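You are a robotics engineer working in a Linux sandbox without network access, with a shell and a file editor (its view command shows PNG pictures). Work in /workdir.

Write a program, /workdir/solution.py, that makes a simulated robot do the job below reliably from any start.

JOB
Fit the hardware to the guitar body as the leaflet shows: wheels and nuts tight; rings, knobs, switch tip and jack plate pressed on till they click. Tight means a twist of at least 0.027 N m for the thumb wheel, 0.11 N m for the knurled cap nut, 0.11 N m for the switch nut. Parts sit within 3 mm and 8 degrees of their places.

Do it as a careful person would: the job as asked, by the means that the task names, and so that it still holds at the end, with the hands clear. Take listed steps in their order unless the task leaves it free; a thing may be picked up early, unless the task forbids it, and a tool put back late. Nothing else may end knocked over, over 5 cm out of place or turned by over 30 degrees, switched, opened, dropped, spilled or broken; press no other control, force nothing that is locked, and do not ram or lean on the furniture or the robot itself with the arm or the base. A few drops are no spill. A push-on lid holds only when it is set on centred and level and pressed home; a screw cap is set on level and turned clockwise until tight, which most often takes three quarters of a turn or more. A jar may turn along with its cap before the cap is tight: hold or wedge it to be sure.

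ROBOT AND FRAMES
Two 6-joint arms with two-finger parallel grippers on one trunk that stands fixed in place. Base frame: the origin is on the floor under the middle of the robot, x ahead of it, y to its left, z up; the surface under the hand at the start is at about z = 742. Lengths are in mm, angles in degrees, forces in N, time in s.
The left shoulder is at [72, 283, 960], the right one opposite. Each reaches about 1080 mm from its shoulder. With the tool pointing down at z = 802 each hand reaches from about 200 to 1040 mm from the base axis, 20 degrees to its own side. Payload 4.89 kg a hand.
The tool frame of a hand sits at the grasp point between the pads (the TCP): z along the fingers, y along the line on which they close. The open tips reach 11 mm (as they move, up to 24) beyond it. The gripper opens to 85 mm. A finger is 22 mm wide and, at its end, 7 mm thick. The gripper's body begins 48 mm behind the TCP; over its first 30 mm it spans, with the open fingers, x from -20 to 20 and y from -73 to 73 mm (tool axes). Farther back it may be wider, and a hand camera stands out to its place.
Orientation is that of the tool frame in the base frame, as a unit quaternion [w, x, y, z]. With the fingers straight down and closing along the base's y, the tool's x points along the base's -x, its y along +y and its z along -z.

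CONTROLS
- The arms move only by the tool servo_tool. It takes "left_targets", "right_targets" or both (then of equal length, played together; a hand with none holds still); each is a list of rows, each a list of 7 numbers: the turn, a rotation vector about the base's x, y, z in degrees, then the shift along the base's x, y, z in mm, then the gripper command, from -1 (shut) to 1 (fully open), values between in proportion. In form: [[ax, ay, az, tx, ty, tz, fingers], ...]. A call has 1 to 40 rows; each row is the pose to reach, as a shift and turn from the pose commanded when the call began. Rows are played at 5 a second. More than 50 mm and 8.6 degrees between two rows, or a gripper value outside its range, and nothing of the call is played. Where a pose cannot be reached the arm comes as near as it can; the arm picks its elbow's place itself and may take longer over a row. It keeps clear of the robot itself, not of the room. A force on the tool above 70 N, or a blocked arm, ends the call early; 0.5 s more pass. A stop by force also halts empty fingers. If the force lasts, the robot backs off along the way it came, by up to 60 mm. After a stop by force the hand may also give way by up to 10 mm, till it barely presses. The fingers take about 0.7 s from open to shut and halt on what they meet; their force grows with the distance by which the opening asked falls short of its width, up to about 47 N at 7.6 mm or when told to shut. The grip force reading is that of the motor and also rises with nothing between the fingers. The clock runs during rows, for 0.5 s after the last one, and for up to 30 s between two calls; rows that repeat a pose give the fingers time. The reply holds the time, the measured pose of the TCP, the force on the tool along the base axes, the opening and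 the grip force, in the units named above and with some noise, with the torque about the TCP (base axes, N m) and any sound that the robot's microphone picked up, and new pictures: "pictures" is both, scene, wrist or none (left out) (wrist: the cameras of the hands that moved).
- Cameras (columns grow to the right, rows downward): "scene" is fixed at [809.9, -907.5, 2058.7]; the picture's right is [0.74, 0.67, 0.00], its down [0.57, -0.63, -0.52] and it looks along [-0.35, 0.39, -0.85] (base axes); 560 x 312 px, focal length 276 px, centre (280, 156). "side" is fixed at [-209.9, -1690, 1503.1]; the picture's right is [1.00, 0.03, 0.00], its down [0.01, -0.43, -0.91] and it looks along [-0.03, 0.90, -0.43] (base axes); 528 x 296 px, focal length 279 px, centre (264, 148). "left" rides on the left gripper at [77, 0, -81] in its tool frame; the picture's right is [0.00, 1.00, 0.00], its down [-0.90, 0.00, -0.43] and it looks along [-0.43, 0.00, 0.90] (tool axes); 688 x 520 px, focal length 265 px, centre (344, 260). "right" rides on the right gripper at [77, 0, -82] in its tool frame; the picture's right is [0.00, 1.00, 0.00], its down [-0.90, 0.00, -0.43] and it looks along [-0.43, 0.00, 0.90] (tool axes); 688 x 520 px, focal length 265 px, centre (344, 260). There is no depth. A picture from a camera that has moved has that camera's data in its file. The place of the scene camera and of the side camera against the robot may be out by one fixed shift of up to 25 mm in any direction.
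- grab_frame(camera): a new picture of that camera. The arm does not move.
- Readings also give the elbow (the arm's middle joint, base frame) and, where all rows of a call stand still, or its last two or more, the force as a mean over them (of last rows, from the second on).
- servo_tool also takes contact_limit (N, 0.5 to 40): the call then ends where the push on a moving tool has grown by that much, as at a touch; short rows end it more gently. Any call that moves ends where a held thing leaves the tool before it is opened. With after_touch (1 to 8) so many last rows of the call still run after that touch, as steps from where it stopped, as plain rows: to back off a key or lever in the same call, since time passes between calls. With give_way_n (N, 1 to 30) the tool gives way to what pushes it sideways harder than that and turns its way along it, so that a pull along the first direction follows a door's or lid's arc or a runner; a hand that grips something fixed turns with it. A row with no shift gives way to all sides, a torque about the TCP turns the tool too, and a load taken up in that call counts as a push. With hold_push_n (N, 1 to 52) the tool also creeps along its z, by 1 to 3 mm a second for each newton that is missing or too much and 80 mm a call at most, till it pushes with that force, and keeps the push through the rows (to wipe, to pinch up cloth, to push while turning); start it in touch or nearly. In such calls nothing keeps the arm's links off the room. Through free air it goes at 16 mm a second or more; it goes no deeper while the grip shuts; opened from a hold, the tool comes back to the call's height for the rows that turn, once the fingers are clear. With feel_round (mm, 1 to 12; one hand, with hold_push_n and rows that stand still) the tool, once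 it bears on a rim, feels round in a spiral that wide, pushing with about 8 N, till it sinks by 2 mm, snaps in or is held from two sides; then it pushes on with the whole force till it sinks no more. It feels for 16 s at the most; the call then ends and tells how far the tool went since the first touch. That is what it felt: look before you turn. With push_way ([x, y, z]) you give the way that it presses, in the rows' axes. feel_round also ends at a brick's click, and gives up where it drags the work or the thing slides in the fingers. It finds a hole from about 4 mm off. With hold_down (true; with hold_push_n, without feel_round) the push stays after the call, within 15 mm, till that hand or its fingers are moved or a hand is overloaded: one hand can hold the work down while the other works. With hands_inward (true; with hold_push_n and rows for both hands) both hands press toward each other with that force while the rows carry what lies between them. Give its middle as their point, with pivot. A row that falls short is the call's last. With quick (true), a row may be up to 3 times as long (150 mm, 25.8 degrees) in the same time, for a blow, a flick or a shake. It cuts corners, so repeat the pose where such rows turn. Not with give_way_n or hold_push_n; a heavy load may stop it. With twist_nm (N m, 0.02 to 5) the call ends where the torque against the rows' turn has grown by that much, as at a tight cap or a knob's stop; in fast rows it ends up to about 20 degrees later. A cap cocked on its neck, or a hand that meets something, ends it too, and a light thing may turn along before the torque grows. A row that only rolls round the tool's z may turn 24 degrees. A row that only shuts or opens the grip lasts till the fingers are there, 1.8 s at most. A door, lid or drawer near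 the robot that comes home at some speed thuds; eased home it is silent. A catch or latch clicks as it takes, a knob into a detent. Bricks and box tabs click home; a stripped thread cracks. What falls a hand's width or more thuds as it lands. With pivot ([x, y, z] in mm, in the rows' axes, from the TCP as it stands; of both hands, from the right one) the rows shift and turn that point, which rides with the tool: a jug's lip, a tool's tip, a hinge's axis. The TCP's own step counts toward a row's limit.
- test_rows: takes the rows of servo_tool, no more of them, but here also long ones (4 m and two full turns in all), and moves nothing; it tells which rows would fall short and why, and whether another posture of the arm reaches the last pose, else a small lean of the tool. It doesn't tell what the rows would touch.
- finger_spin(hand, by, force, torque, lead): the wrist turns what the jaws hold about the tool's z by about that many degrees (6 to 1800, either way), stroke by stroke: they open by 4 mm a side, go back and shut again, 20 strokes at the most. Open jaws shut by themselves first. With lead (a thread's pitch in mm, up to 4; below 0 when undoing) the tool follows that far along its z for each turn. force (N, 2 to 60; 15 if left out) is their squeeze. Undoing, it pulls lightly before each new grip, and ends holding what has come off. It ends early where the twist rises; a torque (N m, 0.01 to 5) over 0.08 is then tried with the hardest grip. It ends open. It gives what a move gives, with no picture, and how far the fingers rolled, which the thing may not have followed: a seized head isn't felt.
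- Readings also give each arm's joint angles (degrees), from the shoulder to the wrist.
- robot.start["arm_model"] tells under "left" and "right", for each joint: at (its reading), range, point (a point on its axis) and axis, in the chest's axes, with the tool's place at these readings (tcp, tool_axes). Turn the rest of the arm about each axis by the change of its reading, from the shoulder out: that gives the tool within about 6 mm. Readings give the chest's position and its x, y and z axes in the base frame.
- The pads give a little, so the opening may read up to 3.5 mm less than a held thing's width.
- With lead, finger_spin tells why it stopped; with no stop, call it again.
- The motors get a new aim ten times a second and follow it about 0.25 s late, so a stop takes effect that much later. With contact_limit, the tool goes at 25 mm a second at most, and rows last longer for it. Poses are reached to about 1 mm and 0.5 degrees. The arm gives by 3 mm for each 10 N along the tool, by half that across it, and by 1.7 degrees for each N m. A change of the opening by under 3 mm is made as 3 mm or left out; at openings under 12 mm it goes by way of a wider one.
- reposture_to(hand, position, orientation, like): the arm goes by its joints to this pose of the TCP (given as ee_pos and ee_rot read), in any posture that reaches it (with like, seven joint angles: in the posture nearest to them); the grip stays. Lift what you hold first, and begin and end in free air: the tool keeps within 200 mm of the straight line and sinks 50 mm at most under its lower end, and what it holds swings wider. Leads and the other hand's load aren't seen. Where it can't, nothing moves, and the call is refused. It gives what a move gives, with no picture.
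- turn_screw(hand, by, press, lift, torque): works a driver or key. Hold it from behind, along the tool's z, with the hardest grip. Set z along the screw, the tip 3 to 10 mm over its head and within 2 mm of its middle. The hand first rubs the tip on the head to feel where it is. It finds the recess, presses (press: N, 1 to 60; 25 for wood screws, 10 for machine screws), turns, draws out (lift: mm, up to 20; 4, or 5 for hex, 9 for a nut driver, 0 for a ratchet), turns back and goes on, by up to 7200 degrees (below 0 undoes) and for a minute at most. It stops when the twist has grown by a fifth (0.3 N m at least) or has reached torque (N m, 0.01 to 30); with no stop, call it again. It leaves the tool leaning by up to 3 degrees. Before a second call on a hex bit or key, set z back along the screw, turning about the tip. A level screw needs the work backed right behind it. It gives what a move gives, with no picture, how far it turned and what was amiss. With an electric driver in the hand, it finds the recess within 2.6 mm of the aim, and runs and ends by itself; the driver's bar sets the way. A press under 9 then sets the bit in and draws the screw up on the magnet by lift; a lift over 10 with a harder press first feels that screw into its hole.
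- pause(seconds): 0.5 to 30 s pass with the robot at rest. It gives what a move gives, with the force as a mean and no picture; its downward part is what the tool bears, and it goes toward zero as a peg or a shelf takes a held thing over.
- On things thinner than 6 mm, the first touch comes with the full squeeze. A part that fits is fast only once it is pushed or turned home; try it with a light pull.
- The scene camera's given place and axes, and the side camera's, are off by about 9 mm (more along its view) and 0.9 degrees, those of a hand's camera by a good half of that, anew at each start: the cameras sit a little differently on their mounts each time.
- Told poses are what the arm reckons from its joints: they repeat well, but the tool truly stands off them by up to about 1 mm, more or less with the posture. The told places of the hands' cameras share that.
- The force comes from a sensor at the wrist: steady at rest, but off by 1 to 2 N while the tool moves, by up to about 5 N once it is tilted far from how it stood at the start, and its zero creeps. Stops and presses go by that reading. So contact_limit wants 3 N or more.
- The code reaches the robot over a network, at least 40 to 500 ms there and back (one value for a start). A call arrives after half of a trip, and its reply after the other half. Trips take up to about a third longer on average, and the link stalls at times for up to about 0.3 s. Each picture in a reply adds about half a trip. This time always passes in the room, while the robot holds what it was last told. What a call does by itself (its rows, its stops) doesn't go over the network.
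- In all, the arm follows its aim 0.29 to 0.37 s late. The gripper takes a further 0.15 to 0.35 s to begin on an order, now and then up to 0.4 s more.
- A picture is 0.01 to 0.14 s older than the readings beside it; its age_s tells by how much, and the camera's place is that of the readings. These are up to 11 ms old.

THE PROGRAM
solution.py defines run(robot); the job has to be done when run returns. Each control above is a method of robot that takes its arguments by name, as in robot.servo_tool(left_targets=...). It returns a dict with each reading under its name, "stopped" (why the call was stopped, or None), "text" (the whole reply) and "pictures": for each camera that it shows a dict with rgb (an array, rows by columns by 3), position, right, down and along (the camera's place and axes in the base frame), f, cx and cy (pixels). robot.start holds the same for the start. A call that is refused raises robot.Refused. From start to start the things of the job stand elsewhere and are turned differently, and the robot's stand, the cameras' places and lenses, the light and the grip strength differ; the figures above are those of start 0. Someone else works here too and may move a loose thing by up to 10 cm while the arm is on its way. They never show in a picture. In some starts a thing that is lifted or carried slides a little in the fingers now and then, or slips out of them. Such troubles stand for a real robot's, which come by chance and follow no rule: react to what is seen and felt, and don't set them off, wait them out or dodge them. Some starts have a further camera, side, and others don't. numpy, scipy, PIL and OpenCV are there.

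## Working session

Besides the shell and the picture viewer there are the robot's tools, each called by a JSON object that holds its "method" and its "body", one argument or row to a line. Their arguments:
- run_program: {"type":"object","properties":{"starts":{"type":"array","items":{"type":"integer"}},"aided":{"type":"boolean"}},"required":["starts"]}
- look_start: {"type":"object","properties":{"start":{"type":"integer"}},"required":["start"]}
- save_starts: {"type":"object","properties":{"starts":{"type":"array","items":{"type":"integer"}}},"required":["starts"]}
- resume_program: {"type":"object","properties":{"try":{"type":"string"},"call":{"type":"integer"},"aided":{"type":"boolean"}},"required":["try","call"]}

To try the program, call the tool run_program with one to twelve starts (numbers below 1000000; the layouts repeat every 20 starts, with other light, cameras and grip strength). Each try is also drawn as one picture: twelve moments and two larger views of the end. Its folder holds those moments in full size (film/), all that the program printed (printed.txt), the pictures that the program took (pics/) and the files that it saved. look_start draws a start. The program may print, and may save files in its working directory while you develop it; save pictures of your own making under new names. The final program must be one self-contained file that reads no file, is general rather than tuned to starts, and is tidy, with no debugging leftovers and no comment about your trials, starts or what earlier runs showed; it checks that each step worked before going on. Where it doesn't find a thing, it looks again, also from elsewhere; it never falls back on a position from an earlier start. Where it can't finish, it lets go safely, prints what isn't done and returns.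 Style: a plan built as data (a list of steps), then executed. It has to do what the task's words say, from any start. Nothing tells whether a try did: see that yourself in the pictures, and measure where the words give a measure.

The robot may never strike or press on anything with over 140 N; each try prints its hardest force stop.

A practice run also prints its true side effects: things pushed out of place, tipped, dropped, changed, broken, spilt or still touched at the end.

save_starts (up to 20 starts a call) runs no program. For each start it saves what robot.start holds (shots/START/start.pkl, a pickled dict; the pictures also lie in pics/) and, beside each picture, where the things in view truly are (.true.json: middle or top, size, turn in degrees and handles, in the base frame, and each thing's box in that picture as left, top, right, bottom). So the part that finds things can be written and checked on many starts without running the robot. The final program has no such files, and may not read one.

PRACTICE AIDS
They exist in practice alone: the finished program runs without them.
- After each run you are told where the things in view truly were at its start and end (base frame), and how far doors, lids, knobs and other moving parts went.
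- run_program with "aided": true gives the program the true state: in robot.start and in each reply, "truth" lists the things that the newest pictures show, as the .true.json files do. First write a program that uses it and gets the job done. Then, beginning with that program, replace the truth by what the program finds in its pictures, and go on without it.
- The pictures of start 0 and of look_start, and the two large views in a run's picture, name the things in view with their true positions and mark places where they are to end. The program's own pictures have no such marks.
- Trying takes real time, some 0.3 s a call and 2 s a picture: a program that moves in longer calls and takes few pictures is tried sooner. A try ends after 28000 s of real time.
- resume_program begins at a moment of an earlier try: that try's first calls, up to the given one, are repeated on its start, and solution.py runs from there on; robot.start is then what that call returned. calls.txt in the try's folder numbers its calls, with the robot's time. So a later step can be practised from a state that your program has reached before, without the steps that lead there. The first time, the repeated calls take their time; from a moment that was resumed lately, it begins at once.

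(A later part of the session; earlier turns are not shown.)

```bash
cd /workdir && cat src/60_bench.py src/65_locate.py src/90_plan.py
```

```text
# ---------------------------------------------------------------- the bench

class Part:
    """A part of the plan: its pose if that is known, where it was last seen, the grasps tried, and if it is fitted."""

    def __init__(self, step, shape, home):
        self.step, self.shape, self.name = step, shape, step.kind.name
        self.put(home, bool(step.kind.rack))
        self.fitted, self.attempts, self.tried, self.missed = False, 0, [], []

    def put(self, frame, is_sure=True):
        self.pose, self.last_seen = frame if is_sure else None, apply(frame, self.shape.middle)


class Bench:
    """What is known of the bench, and the hands' ways over it."""

    def __init__(self, robot):
        self.robot = robot
        self.arms = [Arm(robot, side) for side in ('right', 'left')]
        self.workers, self.parts = [], []
        self.scale, self.body, self.board = USUAL_SCALE, None, None

    def set_body(self, body, scale):
        """Takes the body, as it lies at the start, for the measure of the whole bench."""
        self.body, self.scale = body, scale
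        self.board = shift(*body[:3, 3]) @ turn(Z * heading(body)) @ shift(-0.4, 4 * scale, -BODY_THICKNESS * scale)

    def home(self, step):
        """The pose of the step's part where it is kept."""
        return self.board @ shift(*self.scale * np.array([*step.home, -min([0] + [p.low for p in step.kind.rack])]))

    def is_racked(self, part):
        return bool(part.step.kind.rack) and length((part.pose - self.home(part.step))[:3, 3]) < 5

    def place(self, step, height):
        """The pose of the step's part over its place on the body, with its foot at that height."""
        return self.body @ shift(*self.scale * np.array([*step.place, height])) @ turn(90 * Z)

    def misfit(self, part):
        """How far the part is beside its place and above its seat, and by how much it is turned from it."""
        local = inverse(self.place(part.step, part.step.seat)) @ part.pose
        period = 360 / (part.step.kind.turns or 360)
        return length(local[:2, 3]), local[2, 3], max(lean(local), abs((heading(local) + period / 2) % period - period / 2))

    def things(self, without=None):
        """The corners of the pins, racks and known parts, leaving out one part and whatever it is threaded on."""
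        solids = [(self.body @ scaling(self.scale), pin) for pin in BODY_PINS]
        for part in self.parts:
            solids.append((self.home(part.step) @ scaling(self.scale), part.step.kind.rack))
            if part.pose is not None and part is not without:
                solids.append((part.pose, part.shape.filled))
        things = [apply(frame, prism.corners()) for frame, prisms in solids for prism in prisms]
        return [thing for thing in things if not without or length((thing.mean(0) - without.last_seen)[:2]) > 3]

    def furniture(self, prisms):
        table = self.board @ shift(z=BOARD.low * self.scale)
        return [apply(table, prism.corners()) for prism in prisms]

    def landmarks(self):
        """The corners of all that a search might mistake for a part."""
        return self.things() + self.furniture(EASEL) + [apply(self.body, self.scale * body_loops()[-1])]

    def relief(self, without=None):
        return Relief(self.board, self.body, self.scale, self.things(without) + self.furniture(EASEL + NEIGHBOURS))

    def pitfalls(self, points):
        """How many of the points lie where a part that slipped would be hard to get back."""
        on_body, on_table = (apply(inverse(frame), points) * (1, 1, 0) - Z for frame in (self.body, self.board))
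        filled = [part.step.place for part in self.parts if part.fitted]
        risks = [cavity.distance(on_body / self.scale) < 22 for cavity in CAVITIES if cavity[5:7] not in filled]
        risks += [np.abs(on_table[:, 1]) > TABLE.half_y - 45, on_table[:, 0] < TABLE.x - TABLE.half_x + 70,
                  (on_table[:, 0] > 115) & (np.abs(on_table[:, 1]) < 230)]
        return np.any(risks, axis=0).sum()

    def route(self, arm, goal, margin):
        """Poses that lead the hand to the goal, over or round whatever stands on the way."""
        relief = self.relief()
        start, end = arm.aim[:3, 3], goal[:3, 3]
        load = apply(arm.hold, arm.part.shape.points) if arm.part else np.empty((0, 3))
        width = max(arm.width, arm.fingers)
        best = (np.inf, None)
        for berth, bulge in itertools.product((20, 8), (0, 50, -50, 100, -100, 160, -160, 240, -240)):
            distance, risk = np.hypot(length(end - start), 2.2 * bulge), 10 * (20 - berth)
            if distance + risk > best[0]:
                continue
            turns = arm.turning(arm.aim, goal, int(distance / (1.5 * margin + 6)) + 1)
            share = np.linspace(0, 1, len(turns))[:, None]
            line = start + share * (end - start) + bulge * np.sin(np.pi * share) * unit(np.cross(Z, end - start))
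            path = [pose(frame[:3, :3], point) for frame, point in zip(turns, line)]
            rise = [margin - relief.room(np.vstack([arm.body_points(tool, width), apply(tool, load)]), margin, berth)
                    for tool in path]
            apart = np.abs(np.subtract.outer(*[np.arange(len(path))] * 2))
            rise = np.max(np.maximum(rise - 25 * np.maximum(apart - 1, 0), 0), axis=1)
            path = [nudged(tool, Z * up) for tool, up in zip(path, rise)]
            slack = min(map(arm.slack, path))
            cost = length(np.diff([start, *(tool[:3, 3] for tool in path), end], axis=0)).sum()
            cost += risk + 5 * max(25 - slack, 0) + (50 * self.pitfalls(line) if arm.part else 0)
            if cost < best[0] and slack > min(arm.slack(arm.aim), 0) - 5:
                best = cost, path[:1] * (2 if rise[0] else 0) + path[1:] + (path[-1:] + [goal]) * bool(rise[-1])
        if best[1] is None:
            raise Trouble(f'the {arm.side} hand has no way there')
        return best[1]

    def travel(self, arm, goal, margin=20):
        for other in self.arms:
            if other is not arm:
                self.park(other)
        if arm.follow(self.route(arm, goal, margin), 20 if arm.part else 40, rest=2):
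            raise Trouble(f'the {arm.side} hand was stopped on its way: {arm.stopped}')

    def park(self, arm):
        """Takes the hand out of the way, high on its own side."""
        goal = pose(FINGERS_DOWN[:3, :3], (450, np.copysign(560, arm.base[1]), self.board[2, 3] + 300))
        if length((goal - arm.aim)[:3, 3]) > 40:
            arm.follow(self.route(arm, goal, 20))

    def vantage(self, arm, point, height, roll, tilt=0, leeway=150):
        """A free pose of the hand about that high over the point, or None."""
        relief = self.relief()
        offsets = grid(*[np.arange(-leeway, leeway + 1, 25)] * 2, 0).reshape(-1, 3)
        for offset in sorted(offsets[length(offsets) <= leeway], key=length):
            tool = shift(*(point + offset + Z * height)) @ FINGERS_DOWN
            tool = tool @ turn(Z * (roll - arm.posture(tool)[1])) @ shift(z=height) @ turn(X * tilt) @ shift(z=-height)
            if arm.slack(tool) > 10 and relief.room(arm.body_points(tool, OPEN), 20, 20) > 20:
                return tool
        return None

    def views(self, arm, point, stances):
        """Pictures of the point from those stances, each a height, a roll and perhaps a tilt, that the arm reaches."""
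        views = []
        for stance in stances:
            tool = self.vantage(arm, point, *stance)
            if tool is not None:
                arm.fingers = OPEN
                self.travel(arm, tool)
                views.append(arm.look())
        return views

    def nearest_worker(self, point):
        return min(self.workers, key=lambda arm: length(point - arm.base))


# ---------------------------------------------------------------- looking for the body and the parts

BODY_STANCES = [(90, -135), (70, -45), (90, 0, 28), (90, 0, -28), (90, 45), (70, 135)]

# Where on the board the hand goes to look a zone over, and its roll there.
SIDE_ZONE = [(-110, 270, 0), (-110, 410, 0), (60, 340, 0), (210, 410, 0), (210, 310, -60)]
MIDDLE_ZONE = [(-150, 0, 0), (-130, 150, -45), (0, 200, -90), (110, 180, -120), (90, 30, -150)]
ZONES = [np.multiply(zone, (1, side, side)) for zone in (SIDE_ZONE, MIDDLE_ZONE) for side in (1, -1)]

SURE, LIKELY, FAINT = 0.42, 0.34, 0.25


def find_body(bench):
    """Finds the guitar body, and on it corrects the places of the hands' cameras."""
    arms = {arm.side: arm for arm in bench.arms}
    views = [View(picture, arms.get(name)) for name, picture in bench.robot.start['pictures'].items() if name != 'side']
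    for _ in range(3):
        bench.set_body(spot_body(views, (400, 0, 797), 1000, 7, range(0, 360, 5), [USUAL_SCALE])[1], USUAL_SCALE)
        views = []
        for arm in bench.arms:
            overview = bench.views(arm, apply(bench.body, (30, 0, 0)), [(190, 0)])
            if overview and not views:
                overview[0].remount(arm.mount, 30)
                bench.set_body(spot_body_again(bench, overview, np.arange(0.86, 1.1, 0.03)), USUAL_SCALE)
            if overview:
                views += overview + bench.views(arm, apply(bench.body, (-30, 40, 0)), BODY_STANCES)
        if views:
            body, scale, mounts, support = calibrate(views, bench.body)
            if support > 0.35:
                bench.set_body(body, scale)
                for side, mount in mounts.items():
                    arms[side].mount = mount
                    bench.workers.append(arms[side])
                return
        views = views[:1] + [View(bench.robot.grab_frame(camera='scene')['pictures']['scene'])]
    raise Trouble('the guitar body was not found')


def spot_body_again(bench, views, scales):
    return spot_body(views, bench.body[:3, 3], 260, 3, heading(bench.body) + np.arange(-12, 13, 1.5), scales)[1]


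def follow_body(bench, views):
    """Corrects the body's pose, since it slides easily, and with it those of the parts on it."""
    def refit(guess, relief):
        values, supports = align(BodyModel(bench.scale), views, lambda values, _: nudged(guess, values[:3], values[3:]),
                                 (3, 3, 0.3, 0.05, 0.05, 2), (6, 5, 4, 3, 2, 1.5, 1, 0.8), relief=relief)
        note('body', values, np.concatenate(supports).mean())  # dev
        return np.concatenate(supports).mean(), nudged(guess, values[:3], values[3:])

    fits = [refit(bench.body, bench.relief())]
    if fits[0][0] < 0.5:
        fits.append(refit(spot_body_again(bench, views, [bench.scale]), None))
    support, body = max(fits, key=lambda fit: fit[0])
    if support < 0.3:
        raise Trouble('the guitar body is not where it was')
    bench.body = body
    for part in bench.parts:
        if part.fitted:
            part.put(bench.place(part.step, part.step.seat))


def close_views(bench, arm, point, roll):
    return bench.views(arm, point, [(60, roll - np.copysign(90, roll)), (60, roll)])


def confirm(bench, part, views, good=FAINT):
    """Corrects the part's pose by close views of it, or forgets the pose if they show that it isn't there."""
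    relief, shape = bench.relief(part), part.shape
    frame = shape.polish(views, relief, part.pose)
    score = shape.score(views, relief, frame) - 0.02 * max(length((frame - part.pose)[:3, 3]) - 3, 0)
    note('inspect', part, score, part.pose, frame, views)  # dev
    part.pose = None
    if score > good:
        part.put(frame)
    return score > good


def look_below(bench, part):
    """Looks whether the part has come down on its rack or on its place, if it was last seen right above that."""
    step, last_seen, views = part.step, part.last_seen, []
    for frame in [bench.home(step)] + [bench.place(step, height) for height in (step.meets, step.rests, step.seat)]:
        if length((frame[:3, 3] - last_seen)[:2]) < 12:
            views = views or close_views(bench, bench.nearest_worker(last_seen), frame[:3, 3], 45)
            part.put(frame)
            if confirm(bench, part, views, SURE):
                return
    part.last_seen = last_seen


def hunt(bench, part, nearby=True):
    """Looks for a part, first round where it was last seen and then all over the bench."""
    x, y, _ = apply(inverse(bench.board), part.last_seen)
    zones = [(zone, SURE) for zone in sorted(ZONES, key=lambda zone: length(zone[:, :2].mean(0) - (x, y)))]
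    if nearby:
        zones.insert(0, (np.array([(x, y, roll) for roll in (-110, 0, 110)]), LIKELY))
        look_below(bench, part)
    for leniency, (zone, good) in itertools.product((0, SURE - LIKELY), zones):
        if part.pose is None:
            comb(bench, zone, good - leniency)
    if part.pose is None:
        raise Trouble(f'the {part.name} was not found')


def comb(bench, zone, good):
    """Looks a zone over for all missing parts, and examines what may be one."""
    def accept(least):
        for score, found, frame in sorted(finds, key=lambda find: -find[0]):
            if score > least and found.pose is None:
                found.put(frame)

    views, stations = [], apply(bench.board, zone * (1, 1, 0))
    for station, roll in zip(stations, zone[:, 2]):
        views += bench.views(bench.nearest_worker(station), station, [(140, roll)])
    leads, examined, finds = find_leads(bench, views, stations), [], []
    del views
    for _, part, point in leads:
        known = examined + [other.last_seen for other in bench.parts if other.pose is not None]
        if part.pose is None and length(np.array(known) - point).min() > 12:
            examined.append(point)
            finds.append(examine(bench, point))
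            accept(SURE)
    accept(good)


def find_leads(bench, views, stations):
    """Where round the stations the views hint at a missing part, the strongest hint first."""
    relief = bench.relief()
    spots = apply(bench.board, grid(*(np.arange(*TABLE.bounds[:, k], 4) for k in (0, 1)), 0).reshape(-1, 3))
    spots = spots[(length(spots[:, None] - stations).min(1) < 150) & (relief.height(spots) < relief.above_parts)]
    spots[:, 2] = relief.ground(spots) + 8
    activity, seen = 0, 0.3
    for view in views:
        view.overlook(bench.landmarks())
        pixels = view.project(spots)
        shown = sample(view.free, pixels) & ~relief.hides(spots, view.eye)
        activity += shown * sample(cv2.GaussianBlur(length(view.ridges) ** 2 * view.open, (0, 0), 10), pixels)
        seen += shown
    spots = spots[activity / seen >= np.percentile(activity / seen, 60)]
    leads = [(score, part, apply(frame, part.shape.middle)) for part in bench.parts if part.pose is None
             for score, frame in part.shape.search(views, relief, spots)[:4] if score > FAINT]
    note('leads', [(round(s, 2), p.name, apply(inverse(bench.board), q).round()) for s, p, q in leads])  # dev
    return sorted(leads, key=lambda lead: -lead[0])


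def examine(bench, point):
    """Looks closely at the point: how likely a missing part lies there, which one, and how."""
    views = bench.views(bench.nearest_worker(point), point, [(65, -110), (65, 0), (65, 110)])
    relief = bench.relief()
    for view in views:
        view.overlook(bench.landmarks())
    finds = [(score - 0.05 * sum(length(point - miss) < 15 for miss in part.missed), part, frame)
             for part in bench.parts if part.pose is None for score, frame in part.shape.readings(views, relief, point)]
    score, part, frame = max(finds, key=lambda find: find[0])  # dev
    note('examine', part, score, frame, frame, views)  # dev
    note('  others', [(round(s, 2), p.name, round(lean(f))) for s, p, f in finds])  # dev
    return max(finds, key=lambda find: find[0])


# ---------------------------------------------------------------- the plan

# home:  where on the board the part is kept; place: where on the body it goes
# meets, rests, seat: the height of its foot as it meets its place, as far as it sinks by itself, and at home
# twist, pitch: how many N m make it tight, and how far one turn takes it
Step = namedtuple('Step', 'kind home place meets rests seat finish twist pitch', defaults=[0, 0])

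PLAN = [
    Step(TAILPIECE, (-117.4, 310), (0, 137), 18, 3.5, 3.5, 'lay'),
    Step(WHEEL, (-125, -250), POSTS[1], 16.6, 5, 2.2, 'screw', 0.027, 0.8),
    Step(WHEEL, (-125, -315), POSTS[0], 16.6, 5, 2.2, 'screw', 0.027, 0.8),
    Step(BRIDGE, (-65.4, 310), (0, 95), 16.6, 7.2, 7.2, 'lay'),
    Step(CAP_NUT, (-60, -250), STUDS[1], 18, 17.5, 10.1, 'screw', 0.11, 1.5),
    Step(CAP_NUT, (-60, -315), STUDS[0], 18, 17.5, 10.1, 'screw', 0.11, 1.5),
    Step(SILVER_PICKUP, (6, 250), (0, 48), 0, -16, -16, 'lay'),
    Step(BLACK_PICKUP, (75, 250), (0, -12), 0, -16, -16, 'lay'),
    Step(WHITE_PICKUP, (135, 250), (0, -66), 0, -16, -16, 'lay'),
    Step(WIDE_RING, (6.5, 372.6), (0, 48), 10, 2, 0, 'press'),
    Step(NARROW_RING, (75.3, 372.6), (0, -12), 10, 2, 0, 'press'),
    Step(NARROW_RING, (135.3, 372.6), (0, -66), 10, 2, 0, 'press'),
    Step(JACK_PLATE, (70, -380), (-86, 157), 0, -9, -14.5, 'press'),
    Step(WASHER, (-125, -380), SWITCH, 22.2, 0, 0, 'lay'),
    Step(SWITCH_NUT, (-60, -380), SWITCH, 22.2, 8.2, 1.6, 'screw', 0.11, 1),
    Step(SWITCH_TIP, (5, -380), SWITCH, 22.2, 20, 14.5, 'press'),
    Step(CREAM_KNOB, (70, -250), OUTER_POTS[0], 14.1, 5, 3, 'press'),
    Step(CREAM_KNOB, (70, -315), OUTER_POTS[1], 14.1, 5, 3, 'press'),
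    Step(BLACK_KNOB, (5, -250), INNER_POTS[0], 14.1, 5, 3, 'press'),
    Step(BLACK_KNOB, (5, -315), INNER_POTS[1], 14.1, 5, 3, 'press'),
]


def take_stock(bench):
    """Lists the parts, and looks for those that tend to lie about."""
    shapes = {kind.name: Shape(kind, bench.scale) for kind, *_ in PLAN}
    bench.parts = [Part(step, shapes[step.kind.name], bench.home(step)) for step in PLAN]
    for part in bench.parts:
        if part.step.kind is JACK_PLATE:
            confirm(bench, part, close_views(bench, bench.nearest_worker(part.last_seen), part.last_seen, 45))
        if part.pose is None:
            hunt(bench, part, nearby=False)


def run(robot):
    bench = Bench(robot)
    try:
        find_body(bench)
        take_stock(bench)
        while waiting := [part for part in bench.parts if not part.fitted]:
            fit(bench, waiting[0])
    except (Trouble, robot.Refused) as trouble:
        print(f'Stopped: {trouble}.')
        with contextlib.suppress(Trouble, robot.Refused):
            recover(bench)
    for arm in bench.arms:
        withdraw(bench, arm)
    undone = [step.kind.name for step, part in itertools.zip_longest(PLAN, bench.parts) if not (part and part.fitted)]
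    print('Not fitted: ' + ', '.join(undone) if undone else 'All parts are fitted.')
```

```bash
cd /workdir && cat src/70_grasp.py src/80_fit.py
```

```text
# ---------------------------------------------------------------- choosing a grasp

# hold:   the part's pose in the hand
# bite:   how far the pads overlap the part
# direct: whether the part can be fitted without being set down first
Grasp = namedtuple('Grasp', 'cost arm tool hold width opening bite direct')

# How close the fingers come to other things, how much wider than the part they open, and what that costs.
ELBOW_ROOM = [(4, 14, 0), (1, 9, 4), (1, 5, 12)]


def closing_ways(shape, up):
    """The directions, in the part's frame, along which the fingers might close on it."""
    first = 0 if shape.kind.turns else np.degrees(np.arctan2(up[1], up[0])) + 90
    ways = [turn(Z * (first + step))[:3, 0] for step in range(0, 180, 180 // (shape.kind.turns or 12))] + [Z]
    return [side * way for way in ways for side in (1, -1)
            if abs(way @ up) < 0.6 and np.ptp(shape.hull @ way) < OPEN - 8]


def grips(part):
    """Ways to set the fingertips about the part, the plainest first: each a cost, and their pose in its frame."""
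    shape, up = part.shape, part.pose[2, :3]
    found = []
    for closing in closing_ways(shape, up):
        down = unit(closing * (closing @ up) - up)
        approaches = [(20 + abs(pitch) / 10, apply(turn(closing * pitch), down)) for pitch in range(-45, 46, 15)]
        if abs(closing[2]) < 0.5 and angle(up, Z) < 50:
            approaches.append((0, -Z))
        for cost, approach in approaches:
            sideways = np.cross(closing, approach)
            half_length, half_depth = (np.ptp(shape.hull @ way) / 2 for way in (sideways, approach))
            depths = (min(half_depth, 6), 5 - half_depth) if cost else (shape.middle[2] - shape.tips,)
            for offset, depth in itertools.product(7 * np.arange(-6, 7), depths):
                if abs(offset) < (half_length + 6 if shape.kind.turns else 8):
                    tips = shape.middle + offset * sideways + depth * approach
                    found.append((cost + abs(offset) / 2, pose(np.c_[sideways, closing, approach], tips)))
    return sorted(found, key=lambda grip: grip[0])


def bite(shape, closing, hold, width):
    """How far the lesser of the two pads overlaps its side of the part."""
    points, across = apply(hold, shape.skin), (shape.skin - shape.middle) @ closing
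    inside = np.minimum(11 - np.abs(points[:, 0]), tip_depth(width) - points[:, 2])
    return min(inside[side * across > width / 2 - 0.8].max(initial=-9) for side in (1, -1))


def is_alike(tool, other):
    between = inverse(tool) @ other
    return length(between[:3, 3]) < 10 and abs(between[1, 1]) > 0.9 and between[2, 2] > 0.99


def choose_grasp(bench, part, arms):
    """The best way for one of these arms to take the part, or None."""
    relief, shape, best, least = bench.relief(part), part.shape, None, np.inf
    sways = [0] if bench.is_racked(part) else [0, 12, -12]
    for (cost, tips), arm, sway in itertools.product(grips(part), arms, sways):
        cost += abs(sway) + 3 * (arm is not bench.nearest_worker(part.last_seen))
        if cost >= least:
            continue
        width = np.ptp(shape.hull @ tips[:3, 1])
        deepest = part.pose @ tips @ turn(X * sway) @ shift(z=-tip_depth(width))
        if min(arm.slack(deepest), arm.slack(nudged(deepest, 25 * Z))) < 0:
            continue
        for margin, play, price in ELBOW_ROOM:
            opening = min(width + play, OPEN)
            back = max(0.4 - hand_room(relief, arm, deepest, (width, opening), margin), 0) / -deepest[2, 2]
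            tool, hold = deepest @ shift(z=-back), shift(z=back + tip_depth(width)) @ inverse(tips)
            overlap = bite(shape, tips[:3, 1], inverse(tool) @ part.pose, width)
            share = overlap / min(0.7 * shape.thickness, 4)
            total = cost + price + 100 * max(1 - share, 0) + back / 2 + abs(arm.posture(tool)[1]) / 60
            total += 25 * sum(is_alike(tool, other) for other in part.tried)
            if share < 0.55 or total >= least or any(
                    hand_room(relief, arm, tool @ shift(z=-way), (opening,), margin) < 0 for way in (0, 8, 16, 28)):
                continue
            direct = not sway and placing(bench, relief, arm, part, hold) is not None
            total += 0 if direct else 30 + rightings(shape, tool, hold, width)[0][0]
            if total < least:
                best, least = Grasp(total, arm, tool, hold, width, opening, overlap, direct), total
    return best


def hand_room(relief, arm, tool, widths, margin):
    return min(relief.room(arm.body_points(tool, width), margin, 20 if margin > 1 else 8) for width in widths)


def overhang(shape, hold):
    """How far beside the middle of the pads the middle of the held part lies."""
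    return abs(apply(hold, shape.middle)[0])


def placing(bench, relief, arm, part, hold):
    """How the part, held so, is best turned about its z on its place; None if the hand can't bring it there."""
    step, shape = part.step, part.shape
    by_corners = shape.kind.turns and np.abs(hold[1, :shape.kind.turns // 2]).max() < 0.99
    if angle(hold[:3, 2], -Z) > 14 or by_corners or overhang(shape, hold) > 30:
        return None
    options, may_fall = [], np.clip(step.meets - step.seat - 3, 0, 7) * (step.finish != 'screw')
    for yaw in np.arange(0, 360, 360 / (shape.kind.turns or 12)):
        tool = bench.place(step, step.seat) @ turn(Z * yaw) @ inverse(hold)
        rooms = [hand_room(relief, arm, tool, (shape.across, shape.across + 7), margin) for margin in (1, 4)]
        if min(arm.slack(tool), arm.slack(nudged(tool, 40 * Z))) > 0 and rooms[0] > -may_fall:
            wanted = SCREWING_ROLL if step.finish == 'screw' else 0
            options.append((abs(arm.posture(tool)[1] - wanted) + 20 * (rooms[0] - rooms[1]), yaw))
    return turn(Z * min(options)[1]) if options else None


def needs_gap(shape, hold):
    """Whether the part is too long to be righted by its ends, so that a finger has to come out from under it."""
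    return shape.kind in (TAILPIECE, BRIDGE) and angle(hold[:3, 2], -Z) > 60


def rightings(shape, tool, hold, width):
    """Ways to lean the hand so that the part ends more upright once it is let go, each with its cost, the best first."""
    apart, over_gap = angle(hold[:3, 2], -Z), needs_gap(shape, hold)
    axis = unit(np.cross(-Z, hold[:3, 2])) if apart < 170 else X if over_gap else -Y
    slants = np.unique(np.minimum(np.arange(0, 61 if over_gap else 56, 5), apart))
    options = []
    for leaning in [pose(tool[:3, :3])] + [FINGERS_DOWN @ turn(-axis * slant) for slant in slants]:
        frame = leaning @ hold
        hand_low = min((hand_points(round(opening)) @ leaning[2, :3]).min() for opening in (width, width + 5))
        part_low = apply(frame, shape.hull)[:, 2].min()
        fall = 0 if over_gap else max(part_low - hand_low, 0)
        quarters = np.searchsorted((35, 137), angle(frame[2, :3] / np.ptp(shape.hull, axis=0), Z))
        settled = shape.across / 2 if quarters == 1 else shape.middle[2]
        tumble = max(fall + apply(frame, shape.middle)[2] - part_low - settled - 7, 0)
        options.append((60 * quarters + 0.4 * abs(lean(frame) - 90 * quarters) + 3 * fall + 15 * tumble, leaning))
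    return sorted(options, key=lambda option: option[0])


def stands(bench, relief, arm):
    """How the held part might be set down, the roomiest and nearest first: each a leaning, a point and a turn."""
    leanings = [leaning for _, leaning in rightings(arm.part.shape, arm.aim, arm.hold, arm.width)]
    if needs_gap(arm.part.shape, arm.hold):
        gaps = [bench.home(step)[:3, 3] for step in PLAN if step.kind in (TAILPIECE, BRIDGE)]
        gaps.append(apply(bench.body, bench.scale * CAVITIES[0].y * Y))
        return itertools.product(leanings[:4], gaps, (0, 180, 15, -15, 165, 195))
    spots = apply(bench.board, grid(np.arange(-120, 121, 20), np.arange(-380, 381, 20), 0).reshape(-1, 3))
    crowding = sum(np.clip(relief.height(spots, margin) - spots[:, 2], 0, 50) for margin in (20, 40, 60, 80))
    spots = spots[np.argsort(crowding + 0.15 * length(spots - arm.aim[:3, 3]))]
    return itertools.product(leanings[:1], spots, range(0, 360, 45))


def free_spots(bench, arm):
    """Poses of the hand in which it can set its part down where it can be taken up again."""
    part, relief = arm.part, bench.relief()
    place = bench.place(part.step, part.step.seat + 25) @ FINGERS_DOWN
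    fitters = [worker for worker in bench.workers if worker.slack(place) > 0]
    berth = 5 if needs_gap(part.shape, arm.hold) else 20
    for leaning, spot, yaw in stands(bench, relief, arm):
        lengthwise = (inverse(bench.board) @ leaning @ arm.hold)[:2, 1]
        tool = turn(Z * (yaw + np.degrees(np.arctan2(*lengthwise)))) @ leaning
        points = apply(tool @ arm.hold, part.shape.points)
        centre = (points.mean(0) + tool[:3, 2] * tip_depth(arm.width)) / 2
        offset = spot - (*centre[:2], points[:, 2].min())
        tool, points = nudged(tool, offset), points + offset
        is_level = relief.ground(spot + 1.5 * (points - spot)).min() > bench.board[2, 3] - 1
        if not is_level or relief.height(points, berth).max() > spot[2] + 1:
            continue
        again = pose(FINGERS_DOWN[:3, :3], spot + 25 * Z)
        if any(fitter.slack(again) > 20 and hand_room(relief, fitter, again, (50,), 8) > berth - 20 for fitter in fitters):
            if arm.slack(tool) > 20 and hand_room(relief, arm, nudged(tool, 15 * Z), (arm.width + 7,), 4) > 10:
                yield tool


def best_spot(bench, arm):
    """Of some free spots, the one from which the part is best taken up again."""
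    def effort(tool):
        lying, frame = copy.copy(arm.part), tool @ arm.hold
        lying.put(lying.shape.squared(frame))
        grasp = choose_grasp(bench, lying, [arm])
        return grasp.cost if grasp else np.inf

    tools = list(itertools.islice(free_spots(bench, arm), 6))
    if not tools:
        raise Trouble(f'there is no free spot for the {arm.part.name}')
    is_awkward = lean(tools[0] @ arm.hold) > 45 and not needs_gap(arm.part.shape, arm.hold)
    return min(tools, key=effort) if is_awkward else tools[0]


# ---------------------------------------------------------------- handling the parts

SCREWING_ROLL = -75
ATTEMPTS = 14


def take(bench, part, grasp):
    """Closes the hand on the part; for one that lies low, the fingertips first feel for the top it lies on."""
    arm, is_low = grasp.arm, grasp.bite < 2
    part.tried.append(grasp.tool)
    arm.fingers = grasp.opening
    bench.travel(arm, grasp.tool @ shift(z=-30), 8)
    if not arm.follow([grasp.tool @ shift(z=-3 * is_low)], 2.5, rest=2, contact_limit=5) and is_low:
        arm.follow([grasp.tool @ shift(z=4)], 1, contact_limit=4)
    if length((arm.tool - grasp.tool)[:3, 3]) > 3:
        raise Trouble(f'the hand met something on its way down to the {part.name}')
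    short = (inverse(arm.tool) @ grasp.tool)[:3, 3]
    arm.set_fingers(SHUT)
    note('took', part.name, arm.width, grasp.width, grasp.cost, grasp.direct, short, 'bite', grasp.bite, 'lean', round(angle(grasp.tool[:3, 2], -Z)), 'off', round(overhang(part.shape, grasp.hold)))  # dev
    part.pose = None
    if not -2.5 < arm.width - grasp.width < (2.5 if grasp.direct else 5):
        part.missed.append(part.last_seen)
        raise Trouble(f'the hand did not get hold of the {part.name}')
    arm.part, arm.hold = part, nudged(grasp.hold, short * (1, 0, 1))
    ease(arm)


def lift(arm):
    """Lifts the held part clear, unless something hangs on it."""
    part, start = arm.part, arm.aim
    if arm.move_by(15 * Z, stride=3, rest=2, contact_limit=9) or arm.force[2] < -5:
        arm.follow([start], 2)
        let_go(arm)
        raise Trouble(f'the {part.name} did not come up by itself')


def ease(arm):
    """Takes the push off the hand."""
    for _ in range(3):
        if arm.force[2] > 4:
            arm.move_by(0.33 * arm.force[2] * Z, stride=8, rest=1)


def let_go(arm, is_sure=True):
    """Opens the fingers a little, notes where their part then is, if that is sure, and draws the hand back."""
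    ease(arm)
    if arm.part:
        arm.part.put(arm.tool @ arm.hold, is_sure)
    arm.part = None
    if arm.fingers == SHUT:
        arm.set_fingers(arm.width + 7)
    arm.follow([arm.aim @ shift(z=-25)], 8)


def set_down(bench, arm):
    """Sets the held part down on a free spot, more upright than it lay."""
    tool = best_spot(bench, arm)
    lift(arm)
    unturned = pose(arm.aim[:3, :3], tool[:3, 3] + 25 * Z)
    if arm.slack(unturned) > 25 and hand_room(bench.relief(), arm, unturned, (arm.width,), 8) > -20:
        bench.travel(arm, unturned, 8)
    bench.travel(arm, nudged(tool, 15 * Z), 8)
    arm.follow([nudged(tool, -Z)], 1.5, contact_limit=3)
    arm.move_by(1.5 * Z)
    let_go(arm, lean(arm.tool @ arm.hold) < 3)


def size_up(bench, part):
    """Looks closely at the part with the hand that suits it best, and chooses the grasp."""
    grasp = choose_grasp(bench, part, bench.workers)
    arm = grasp.arm if grasp else bench.nearest_worker(part.last_seen)
    if not confirm(bench, part, close_views(bench, arm, part.last_seen, arm.posture(grasp.tool)[1] if grasp else 45)):
        raise Trouble(f'the {part.name} is not where it was')
    return choose_grasp(bench, part, [arm])


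def check_hold(arm, view):
    """Corrects the part's pose in the hand if it has slid between the pads."""
    shape = arm.part.shape

    def slid(values):
        return shape.moved(arm.hold, (values[0], 0, values[1]), values[2] * Y)

    values, supports = align(shape, [view], lambda values, _: arm.tool @ slid(values), (1.5, 1.5, 4),
                             (4, 3, 3, 2, 2, 1.5, 1, 1))
    before, after = (view.project(apply(arm.tool @ hold, shape.hull)) for hold in (arm.hold, slid(values)))
    note('hold', arm.part, supports[0].mean(), arm.tool @ arm.hold, arm.tool @ slid(values), [view], values, length(after - before).mean().round(1))  # dev
    if length(after - before).mean() > 2:
        arm.hold = slid(values)


def foot_height(bench, frame):
    """How high a part's foot is above the body's top, at scale 1."""
    return (inverse(bench.body) @ frame)[2, 3] / bench.scale


def insert(bench, arm):
    """Brings the held part over its place, lets it down onto it, and lets go."""
    part, step = arm.part, arm.part.step
    turned = placing(bench, bench.relief(), arm, part, arm.hold)

    def tool(height):
        return bench.place(step, height) @ turned @ inverse(arm.hold)

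    def foot():
        return foot_height(bench, arm.tool @ arm.hold)

    if turned is None:
        raise Trouble(f'the {part.name} sits badly in the hand')
    lift(arm)
    bench.travel(arm, tool(step.meets + 9), 8)
    view = arm.look()
    follow_body(bench, [view])
    check_hold(arm, view)
    room = hand_room(bench.relief(), arm, tool(step.seat), (arm.width, arm.width + 7), 0)
    lowest = step.seat + max(0.8 - room, -1)
    arm.follow([tool(step.meets + 3)], 3, rest=2, contact_limit=5)
    note('over', (inverse(tool(step.meets + 3)) @ arm.tool)[:3, 3])  # dev
    arm.follow([tool(lowest)], 1.5, contact_limit=4)
    note('down', foot(), step.meets, step.rests, lowest)  # dev
    if foot() > max(step.rests, lowest) + 2:
        arm.push_down(7)
        note('pushed', foot())  # dev
    if foot() > step.meets - 1.5 > step.rests:
        arm.push_down(8, feel_round=3)
        note('felt', foot(), (inverse(tool(0)) @ arm.tool)[:2, 3], arm.stopped)  # dev
    if foot() > max(step.rests, lowest) + 3.5 and (step.finish != 'press' or foot() > step.meets - 1.5):
        raise Trouble(f'the {part.name} did not go onto its place')
    for force in (12, 18, 24):
        if step.finish == 'press' and room > 0.5 and overhang(part.shape, arm.hold) < 4 and 'snap' not in arm.heard:
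            arm.push_down(force)
            note('press', force, foot(), arm.heard)  # dev
    let_go(arm)


def square_hold(part):
    """The part's pose in a hand that has it upright and by its middle."""
    return shift(z=tip_depth(part.shape.across)) @ inverse(pose(np.c_[Y, X, -Z], part.shape.tips * Z))


def reach_over(bench, arm, part, opening):
    """Brings the empty hand over the part on its place; gives the hand's pose with the TCP on the body's top there."""
    step, hold = part.step, square_hold(part)
    turned = placing(bench, bench.relief(part), arm, part, hold)
    if turned is None:
        raise Trouble(f'the {arm.side} hand does not reach the place of the {part.name}')
    bench.travel(arm, bench.place(step, foot_height(bench, part.pose) + 25) @ turned @ inverse(hold), 4)
    follow_body(bench, [arm.look()])
    arm.set_fingers(opening)
    return bench.place(step, 0) @ turned @ pose(hold[:3, :3].T)


def lay(bench, arm, part):
    """A part that only lies on its place needs nothing more."""


def press(bench, arm, part):
    """Presses on the part's top with the fingertips, ever harder, until it has clicked."""
    if 'snap' in arm.heard:
        return
    opening = part.shape.across - 8
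    top = part.shape.hull[:, 2].max() + tip_depth(opening)
    tool = nudged(reach_over(bench, arm, part, opening), Z * (part.step.seat * bench.scale + top))
    arm.follow([nudged(tool, -5 * Z)], 1.5, contact_limit=4)
    for force in (12, 22, 32, 42, 52):
        if 'snap' not in arm.heard:
            arm.push_down(force)
            note('press top', force, (inverse(tool) @ arm.tool)[:3, 3], arm.heard)  # dev
    ease(arm)
    arm.set_fingers(arm.width + 5)
    arm.move_by(25 * Z, stride=8)


def screw(bench, arm, part):
    """Runs the part down its thread until the twist shows, twice over, that it is tight."""
    step, shape = part.step, part.shape
    height, was_tight = min(foot_height(bench, part.pose), step.rests + 0.5), False
    tool = nudged(reach_over(bench, arm, part, shape.across + 8), Z * (shape.tips + tip_depth(shape.across)))
    for _ in range(10):
        centred = tool[:3, 3] + Z * height * bench.scale
        arm.follow([pose(frame[:3, :3], centred) for frame in arm.turning(arm.aim, tool, 1)], 2.5, contact_limit=6)
        rolled, tight = arm.spin(150 if was_tight else 600, 1.6 * step.twist, step.pitch)
        note('spin', rolled, tight, height, (inverse(tool) @ arm.tool)[:3, 3], arm.stopped, arm.heard)  # dev
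        if tight and was_tight and rolled < 60:
            return let_go(arm)
        if 'nothing' in (arm.stopped or ''):
            break
        height, was_tight = max(height - step.pitch * rolled / 360, step.seat + 0.7), tight
    part.pose = None
    raise Trouble(f'the {part.name} did not come tight')


FINISHES = {'lay': lay, 'press': press, 'screw': screw}


def is_on_place(bench, part):
    """Whether the part is so far on its place that it only needs finishing."""
    step = part.step
    beside, above, askew = bench.misfit(part)
    highest = {'lay': 3, 'press': step.meets - step.seat - 1.5, 'screw': step.meets - step.seat + 3}[step.finish]
    return beside < 3 and above < highest and askew < (6 if step.finish == 'lay' else 15)


def check_seat(bench, arm, part):
    """Looks whether the part sits on its place, and whether those that lie loose next to it still do."""
    views = close_views(bench, arm, part.last_seen, arm.posture(arm.aim)[1])
    follow_body(bench, views)
    loose = [other for other in bench.parts if other.fitted and other.step.finish == 'lay'
             and part.step.finish == 'press' and length(np.subtract(other.step.place, part.step.place)) < 62]
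    for each in [part] + loose:
        each.put(bench.place(each.step, each.step.seat + 1))
        each.fitted = confirm(bench, each, views) and np.all(np.less(bench.misfit(each), (3, 3, 7)))
        note('misfit', each.name, each.fitted, *(bench.misfit(each) if each.pose is not None else []))  # dev
    for each in [part] + loose:
        if not each.fitted:
            raise Trouble(f'the {each.name} does not sit on its place')


def attempt(bench, part):
    """One go at a step: it ends with the part fitted, or set down where it is easier to take."""
    for arm in bench.arms:
        arm.heard = ''
    if part.pose is None:
        hunt(bench, part)
    grasp = None if is_on_place(bench, part) else size_up(bench, part)
    arm = grasp.arm if grasp else bench.nearest_worker(part.last_seen)
    if not is_on_place(bench, part):
        if not grasp:
            raise Trouble(f'no hand can get at the {part.name}')
        take(bench, part, grasp)
        if not grasp.direct:
            return set_down(bench, arm)
        insert(bench, arm)
    FINISHES[part.step.finish](bench, arm, part)
    check_seat(bench, arm, part)


def unload(bench, arm):
    """Sets down what the hand holds: on a free spot or, failing that, on whatever is under it."""
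    with contextlib.suppress(Trouble, bench.robot.Refused):
        set_down(bench, arm)
    if arm.part:
        arm.move_by((bench.board[2, 3] - arm.aim[2, 3]) * Z, stride=1.5, contact_limit=4)
        let_go(arm, is_sure=False)


def recover(bench):
    """Frees the hands after a trouble, and sets down what they still hold."""
    for arm in bench.workers:
        ease(arm)
        if arm.part:
            unload(bench, arm)
        elif hand_room(bench.relief(), arm, arm.aim, (OPEN,), 8) < 20:
            let_go(arm)


def fit(bench, part):
    """Has one more go at a step, unless it has had enough."""
    part.attempts += 1
    if part.attempts > ATTEMPTS:
        raise Trouble(f'the {part.name} could not be fitted')
    try:
        recover(bench)
        note('STEP', part.name)  # dev
        attempt(bench, part)
    except (Trouble, bench.robot.Refused) as trouble:
        print(f'Trying again: {trouble}.')
        note('TROUBLE', trouble)  # dev


def withdraw(bench, arm):
    """Takes the hand out of the way."""
    try:
        bench.park(arm)
    except (Trouble, bench.robot.Refused):
        arm.move_by(80 * Z)
```

```bash
cd /workdir && cat dev/hook.py dev/build.sh dev/s.py; ls runs | tail -50 | tr '\n' ' '; ls runs/016_start309 | grep -v '^v' | head; grep -l "leant\|hardest press" runs/*/*.txt
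```

```text
import ctypes; ctypes.CDLL('libc.so.6').mallopt(-3, 1 << 19)
import pickle as _pickle, time as _time
np.set_printoptions(precision=2, suppress=True, linewidth=200)
_LOG = open('log.txt', 'w'); _S = dict(views=0, calls=0, t=0.0, tag='', truth=[])
def note(kind, *a):
    if kind == 'read':
        arm, r = a; _S['t'] = r['time_s']
        extra = [l for l in r['text'].split('\n') if not l.startswith(('left_', 'right_', 'chest', 'time_s', 'left joints', 'right joints', 'truth', 'stops so far'))]
        print(f"  . {r['time_s']:.1f} {arm.side[0]}", arm.tool[:3, 3], turn_between(FINGERS_DOWN, arm.tool).round(1), 'F', arm.force, 'M', arm.moment, 'w', arm.width, r[arm.side + '_grip_force'], ' '.join(extra)[:300], file=_LOG, flush=True)
    elif kind == 'view':
        v, p = a; v.name = f"v{_S['views']:03d}"; _S['views'] += 1
        d = {k: x for k, x in p.items() if k != 'rgb'}; d['png'] = cv2.imencode('.png', v.rgb, [cv2.IMWRITE_PNG_COMPRESSION, 1])[1]
        _pickle.dump(dict(picture=d, tag=_S['tag'], state='bench' in _S and (_S['bench'].body, _S['bench'].board, _S['bench'].scale, [(p.pose, p.last_seen, p.fitted) for p in _S['bench'].parts], {a.side: a.mount for a in _S['bench'].workers}), truth=_S['truth'], arm=v.arm and dict(side=v.arm.side, tool=v.arm.tool, width=v.arm.width, mount=v.arm.mount)), open(v.name + '.pkl', 'wb'))
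        print('  .', v.name, 'call', _S['calls'], file=_LOG, flush=True)
    elif kind in ('inspect', 'examine', 'hold'):
        part, score, before, after, views, *more = a
        c = apply(after, part.shape.middle); ts = sorted(_S['truth'], key=lambda t: length(np.array(t.get('centre', (0, 0, 0))) - c))[:1]
        print(f"{_S['t']:.0f}s cpu{_time.process_time():.0f}", kind, part.name, [v.name for v in views], f'{score:.2f} d', (after - before)[:3, 3], f'lean {lean(after):.1f}', *more, *[(t['name'], t['centre'] - c.round(1), t['tilt']) for t in ts], file=_LOG, flush=True)
        _pickle.dump((kind, PLAN.index(part.step), _S['bench'].scale, score, before, after, [v.name for v in views], _S['bench'].body, _S['bench'].board), open('fits.pkl', 'ab'))
    else:
        print(f"{_S['t']:.0f}s cpu{_time.process_time():.0f}", kind, *[round(float(x), 3) if isinstance(x, (float, np.floating)) else x for x in a], file=_LOG, flush=True)
class _Robot:
    def __init__(s, r): s._r = r
    def __getattr__(s, k):
        f = getattr(s._r, k)
        if k in ('start', 'Refused'): return f
        def g(**kw):
            _S['calls'] += 1
            o = f(**kw)
            if k == 'grab_frame': _S['truth'] = o.get('truth') or []
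            return o
        return g
_init = Bench.__init__
def _init2(s, r): _init(s, r); _S['bench'] = s
Bench.__init__ = _init2
_run = run
def run(robot):
    _pickle.dump({k: v for k, v in robot.start.items() if k != 'pictures'}, open('start.pkl', 'wb'))
    import sys, io; out, sys.stdout = sys.stdout, io.StringIO()
    try: _run(_Robot(robot))
    finally: said, sys.stdout = sys.stdout.getvalue().splitlines(), out; print(len(said) - 1, 'troubles;', *[l[:90] for l in said if not l.startswith('Trying')])
    import resource; note('end', 'rss', resource.getrusage(0).ru_maxrss // 1000, 'views', _S['views'], 'calls', _S['calls'])
cd /workdir; cat src/*.py $* dev/hook.py > solution.py; python3 -m py_compile solution.py
import sys,re,glob
for r in sys.argv[1:]:
    out=[]; last=''
    for l in open(glob.glob(f'/workdir/runs/*{r}/log.txt')[0]):
        if re.search(r' (DROP|TROUBLE|GAVEUP) ',l):
            t,_,rest=l.strip().split(None,2); rest=re.sub(r'\s+',' ',rest.replace('TROUBLE ','').replace('the ','').replace('.',''))[:60]
            if 'slipped' in rest and last.startswith('DROP'): continue
            if rest.startswith('GAVEUP'): rest=' '.join(rest.split()[:3])
            if rest==last: out[-1][2]+=1
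            else: out.append([t[:-1],rest,1])
            last=rest
    out=[o for o,n in zip(out,out[1:]+[[0,'DROP']]) if not(o[1].startswith('DROP') and n[1].startswith('DROP'))]
    print('==',r,'; '.join(f'{t} {x}'+(f' x{n}' if n>1 else '') for t,x,n in out[:30]))
009_start40 009_start60 010_start0 011_start3 011_start5 012_start100 012_start101 012_start102 012_start103 012_start104 012_start105 012_start106 012_start107 012_start108 012_start109 012_start110 012_start111 013_start5 014_start0 014_start2 014_start8 015_start200 015_start201 015_start203 015_start204 015_start205 015_start206 015_start210 015_start212 015_start213 015_start214 015_start215 015_start219 016_start300 016_start301 016_start303 016_start304 016_start307 016_start309 016_start310 016_start311 016_start313 016_start314 016_start315 016_start317 017_start402 017_start405 017_start408 017_start416 017_start418 calls.txt
film
film.png
fits.pkl
log.txt
pics
printed.txt
solution.py
start.pkl
runs/016_start309/log.txt
runs/016_start314/log.txt
runs/016_start315/log.txt
runs/017_start402/log.txt
runs/017_start405/log.txt
```

```bash
cd /workdir && for r in runs/01[4-7]*; do grep -H -m2 -o ".\{0,80\}\(leant\|hardest press\).\{0,200\}" $r/*.txt | cut -c1-380; done | head -40
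```

```text
runs/016_start309/log.txt: -0.7  0.4] F [ 3.1  1.7 -3.1] M [0.25 0.25 0.34] w 14.4 48.2 the right forearm leant on something, up to 73 N hardest press of base, trunk or arm so far: 72 N stopped in row 11 (right hand): the arm was blocked (forearm on something outside); the commanded pose is now the measured on
runs/016_start309/log.txt: -0.7  0.2] F [ 3.3  1.8 -3.4] M [0.28 0.26 0.36] w 14.4 48.0 the right forearm leant on something, up to 18 N hardest press of base, trunk or arm so far: 72 N
runs/016_start314/log.txt:42.8 -82.4] F [ 1.9 -1.8 -1.4] M [0.28 0.25 0.19] w 69.2 56.8 the right forearm leant on something, up to 20 N
runs/016_start314/log.txt:42.4 -81.7] F [ 1.5 -1.9 -1.3] M [0.28 0.2  0.15] w 69.2 56.6 the right forearm leant on something, up to 82 N hardest press of base, trunk or arm so far: 82 N stopped in row 12 (right hand): the arm was blocked (forearm on something outside); the commanded pose is now the measured on
runs/016_start315/log.txt:9 -122.3] F [-0.4 -4.1 -2.3] M [ 0.08 -0.2   0.37] w 11.3 55.6 the left forearm leant on something, up to 5 N stopped in row 11 (left hand): the force on the tool changed by as much as was asked; the commanded pose now lies on the row's line, as far along as the tool got
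runs/017_start402/log.txt:.   41.3] F [ 0.5  0.9 -1. ] M [-0.07  0.01 -0.11] w 16.4 52.6 the left forearm leant on something, up to 40 N hardest press of base, trunk or arm so far: 40 N
runs/017_start402/log.txt:3.7  41.3] F [ 4.4 -1.1 13.2] M [ 0.26  0.54 -0.15] w 43.7 0.0 the left forearm leant on something, up to 55 N hardest press of base, trunk or arm so far: 54 N
runs/017_start405/log.txt:20.2 -33.5] F [2.1 0.  0.4] M [-0.08  0.14  0.15] w 11.2 45.7 the right forearm leant on something, up to 24 N stopped in row 21 (right hand): the arm was blocked; the commanded pose is now the measured one
runs/017_start405/log.txt:20.2 -33.4] F [1.7 0.2 0.7] M [-0.13  0.13  0.09] w 11.2 45.1 the right forearm leant on something, up to 7 N
```

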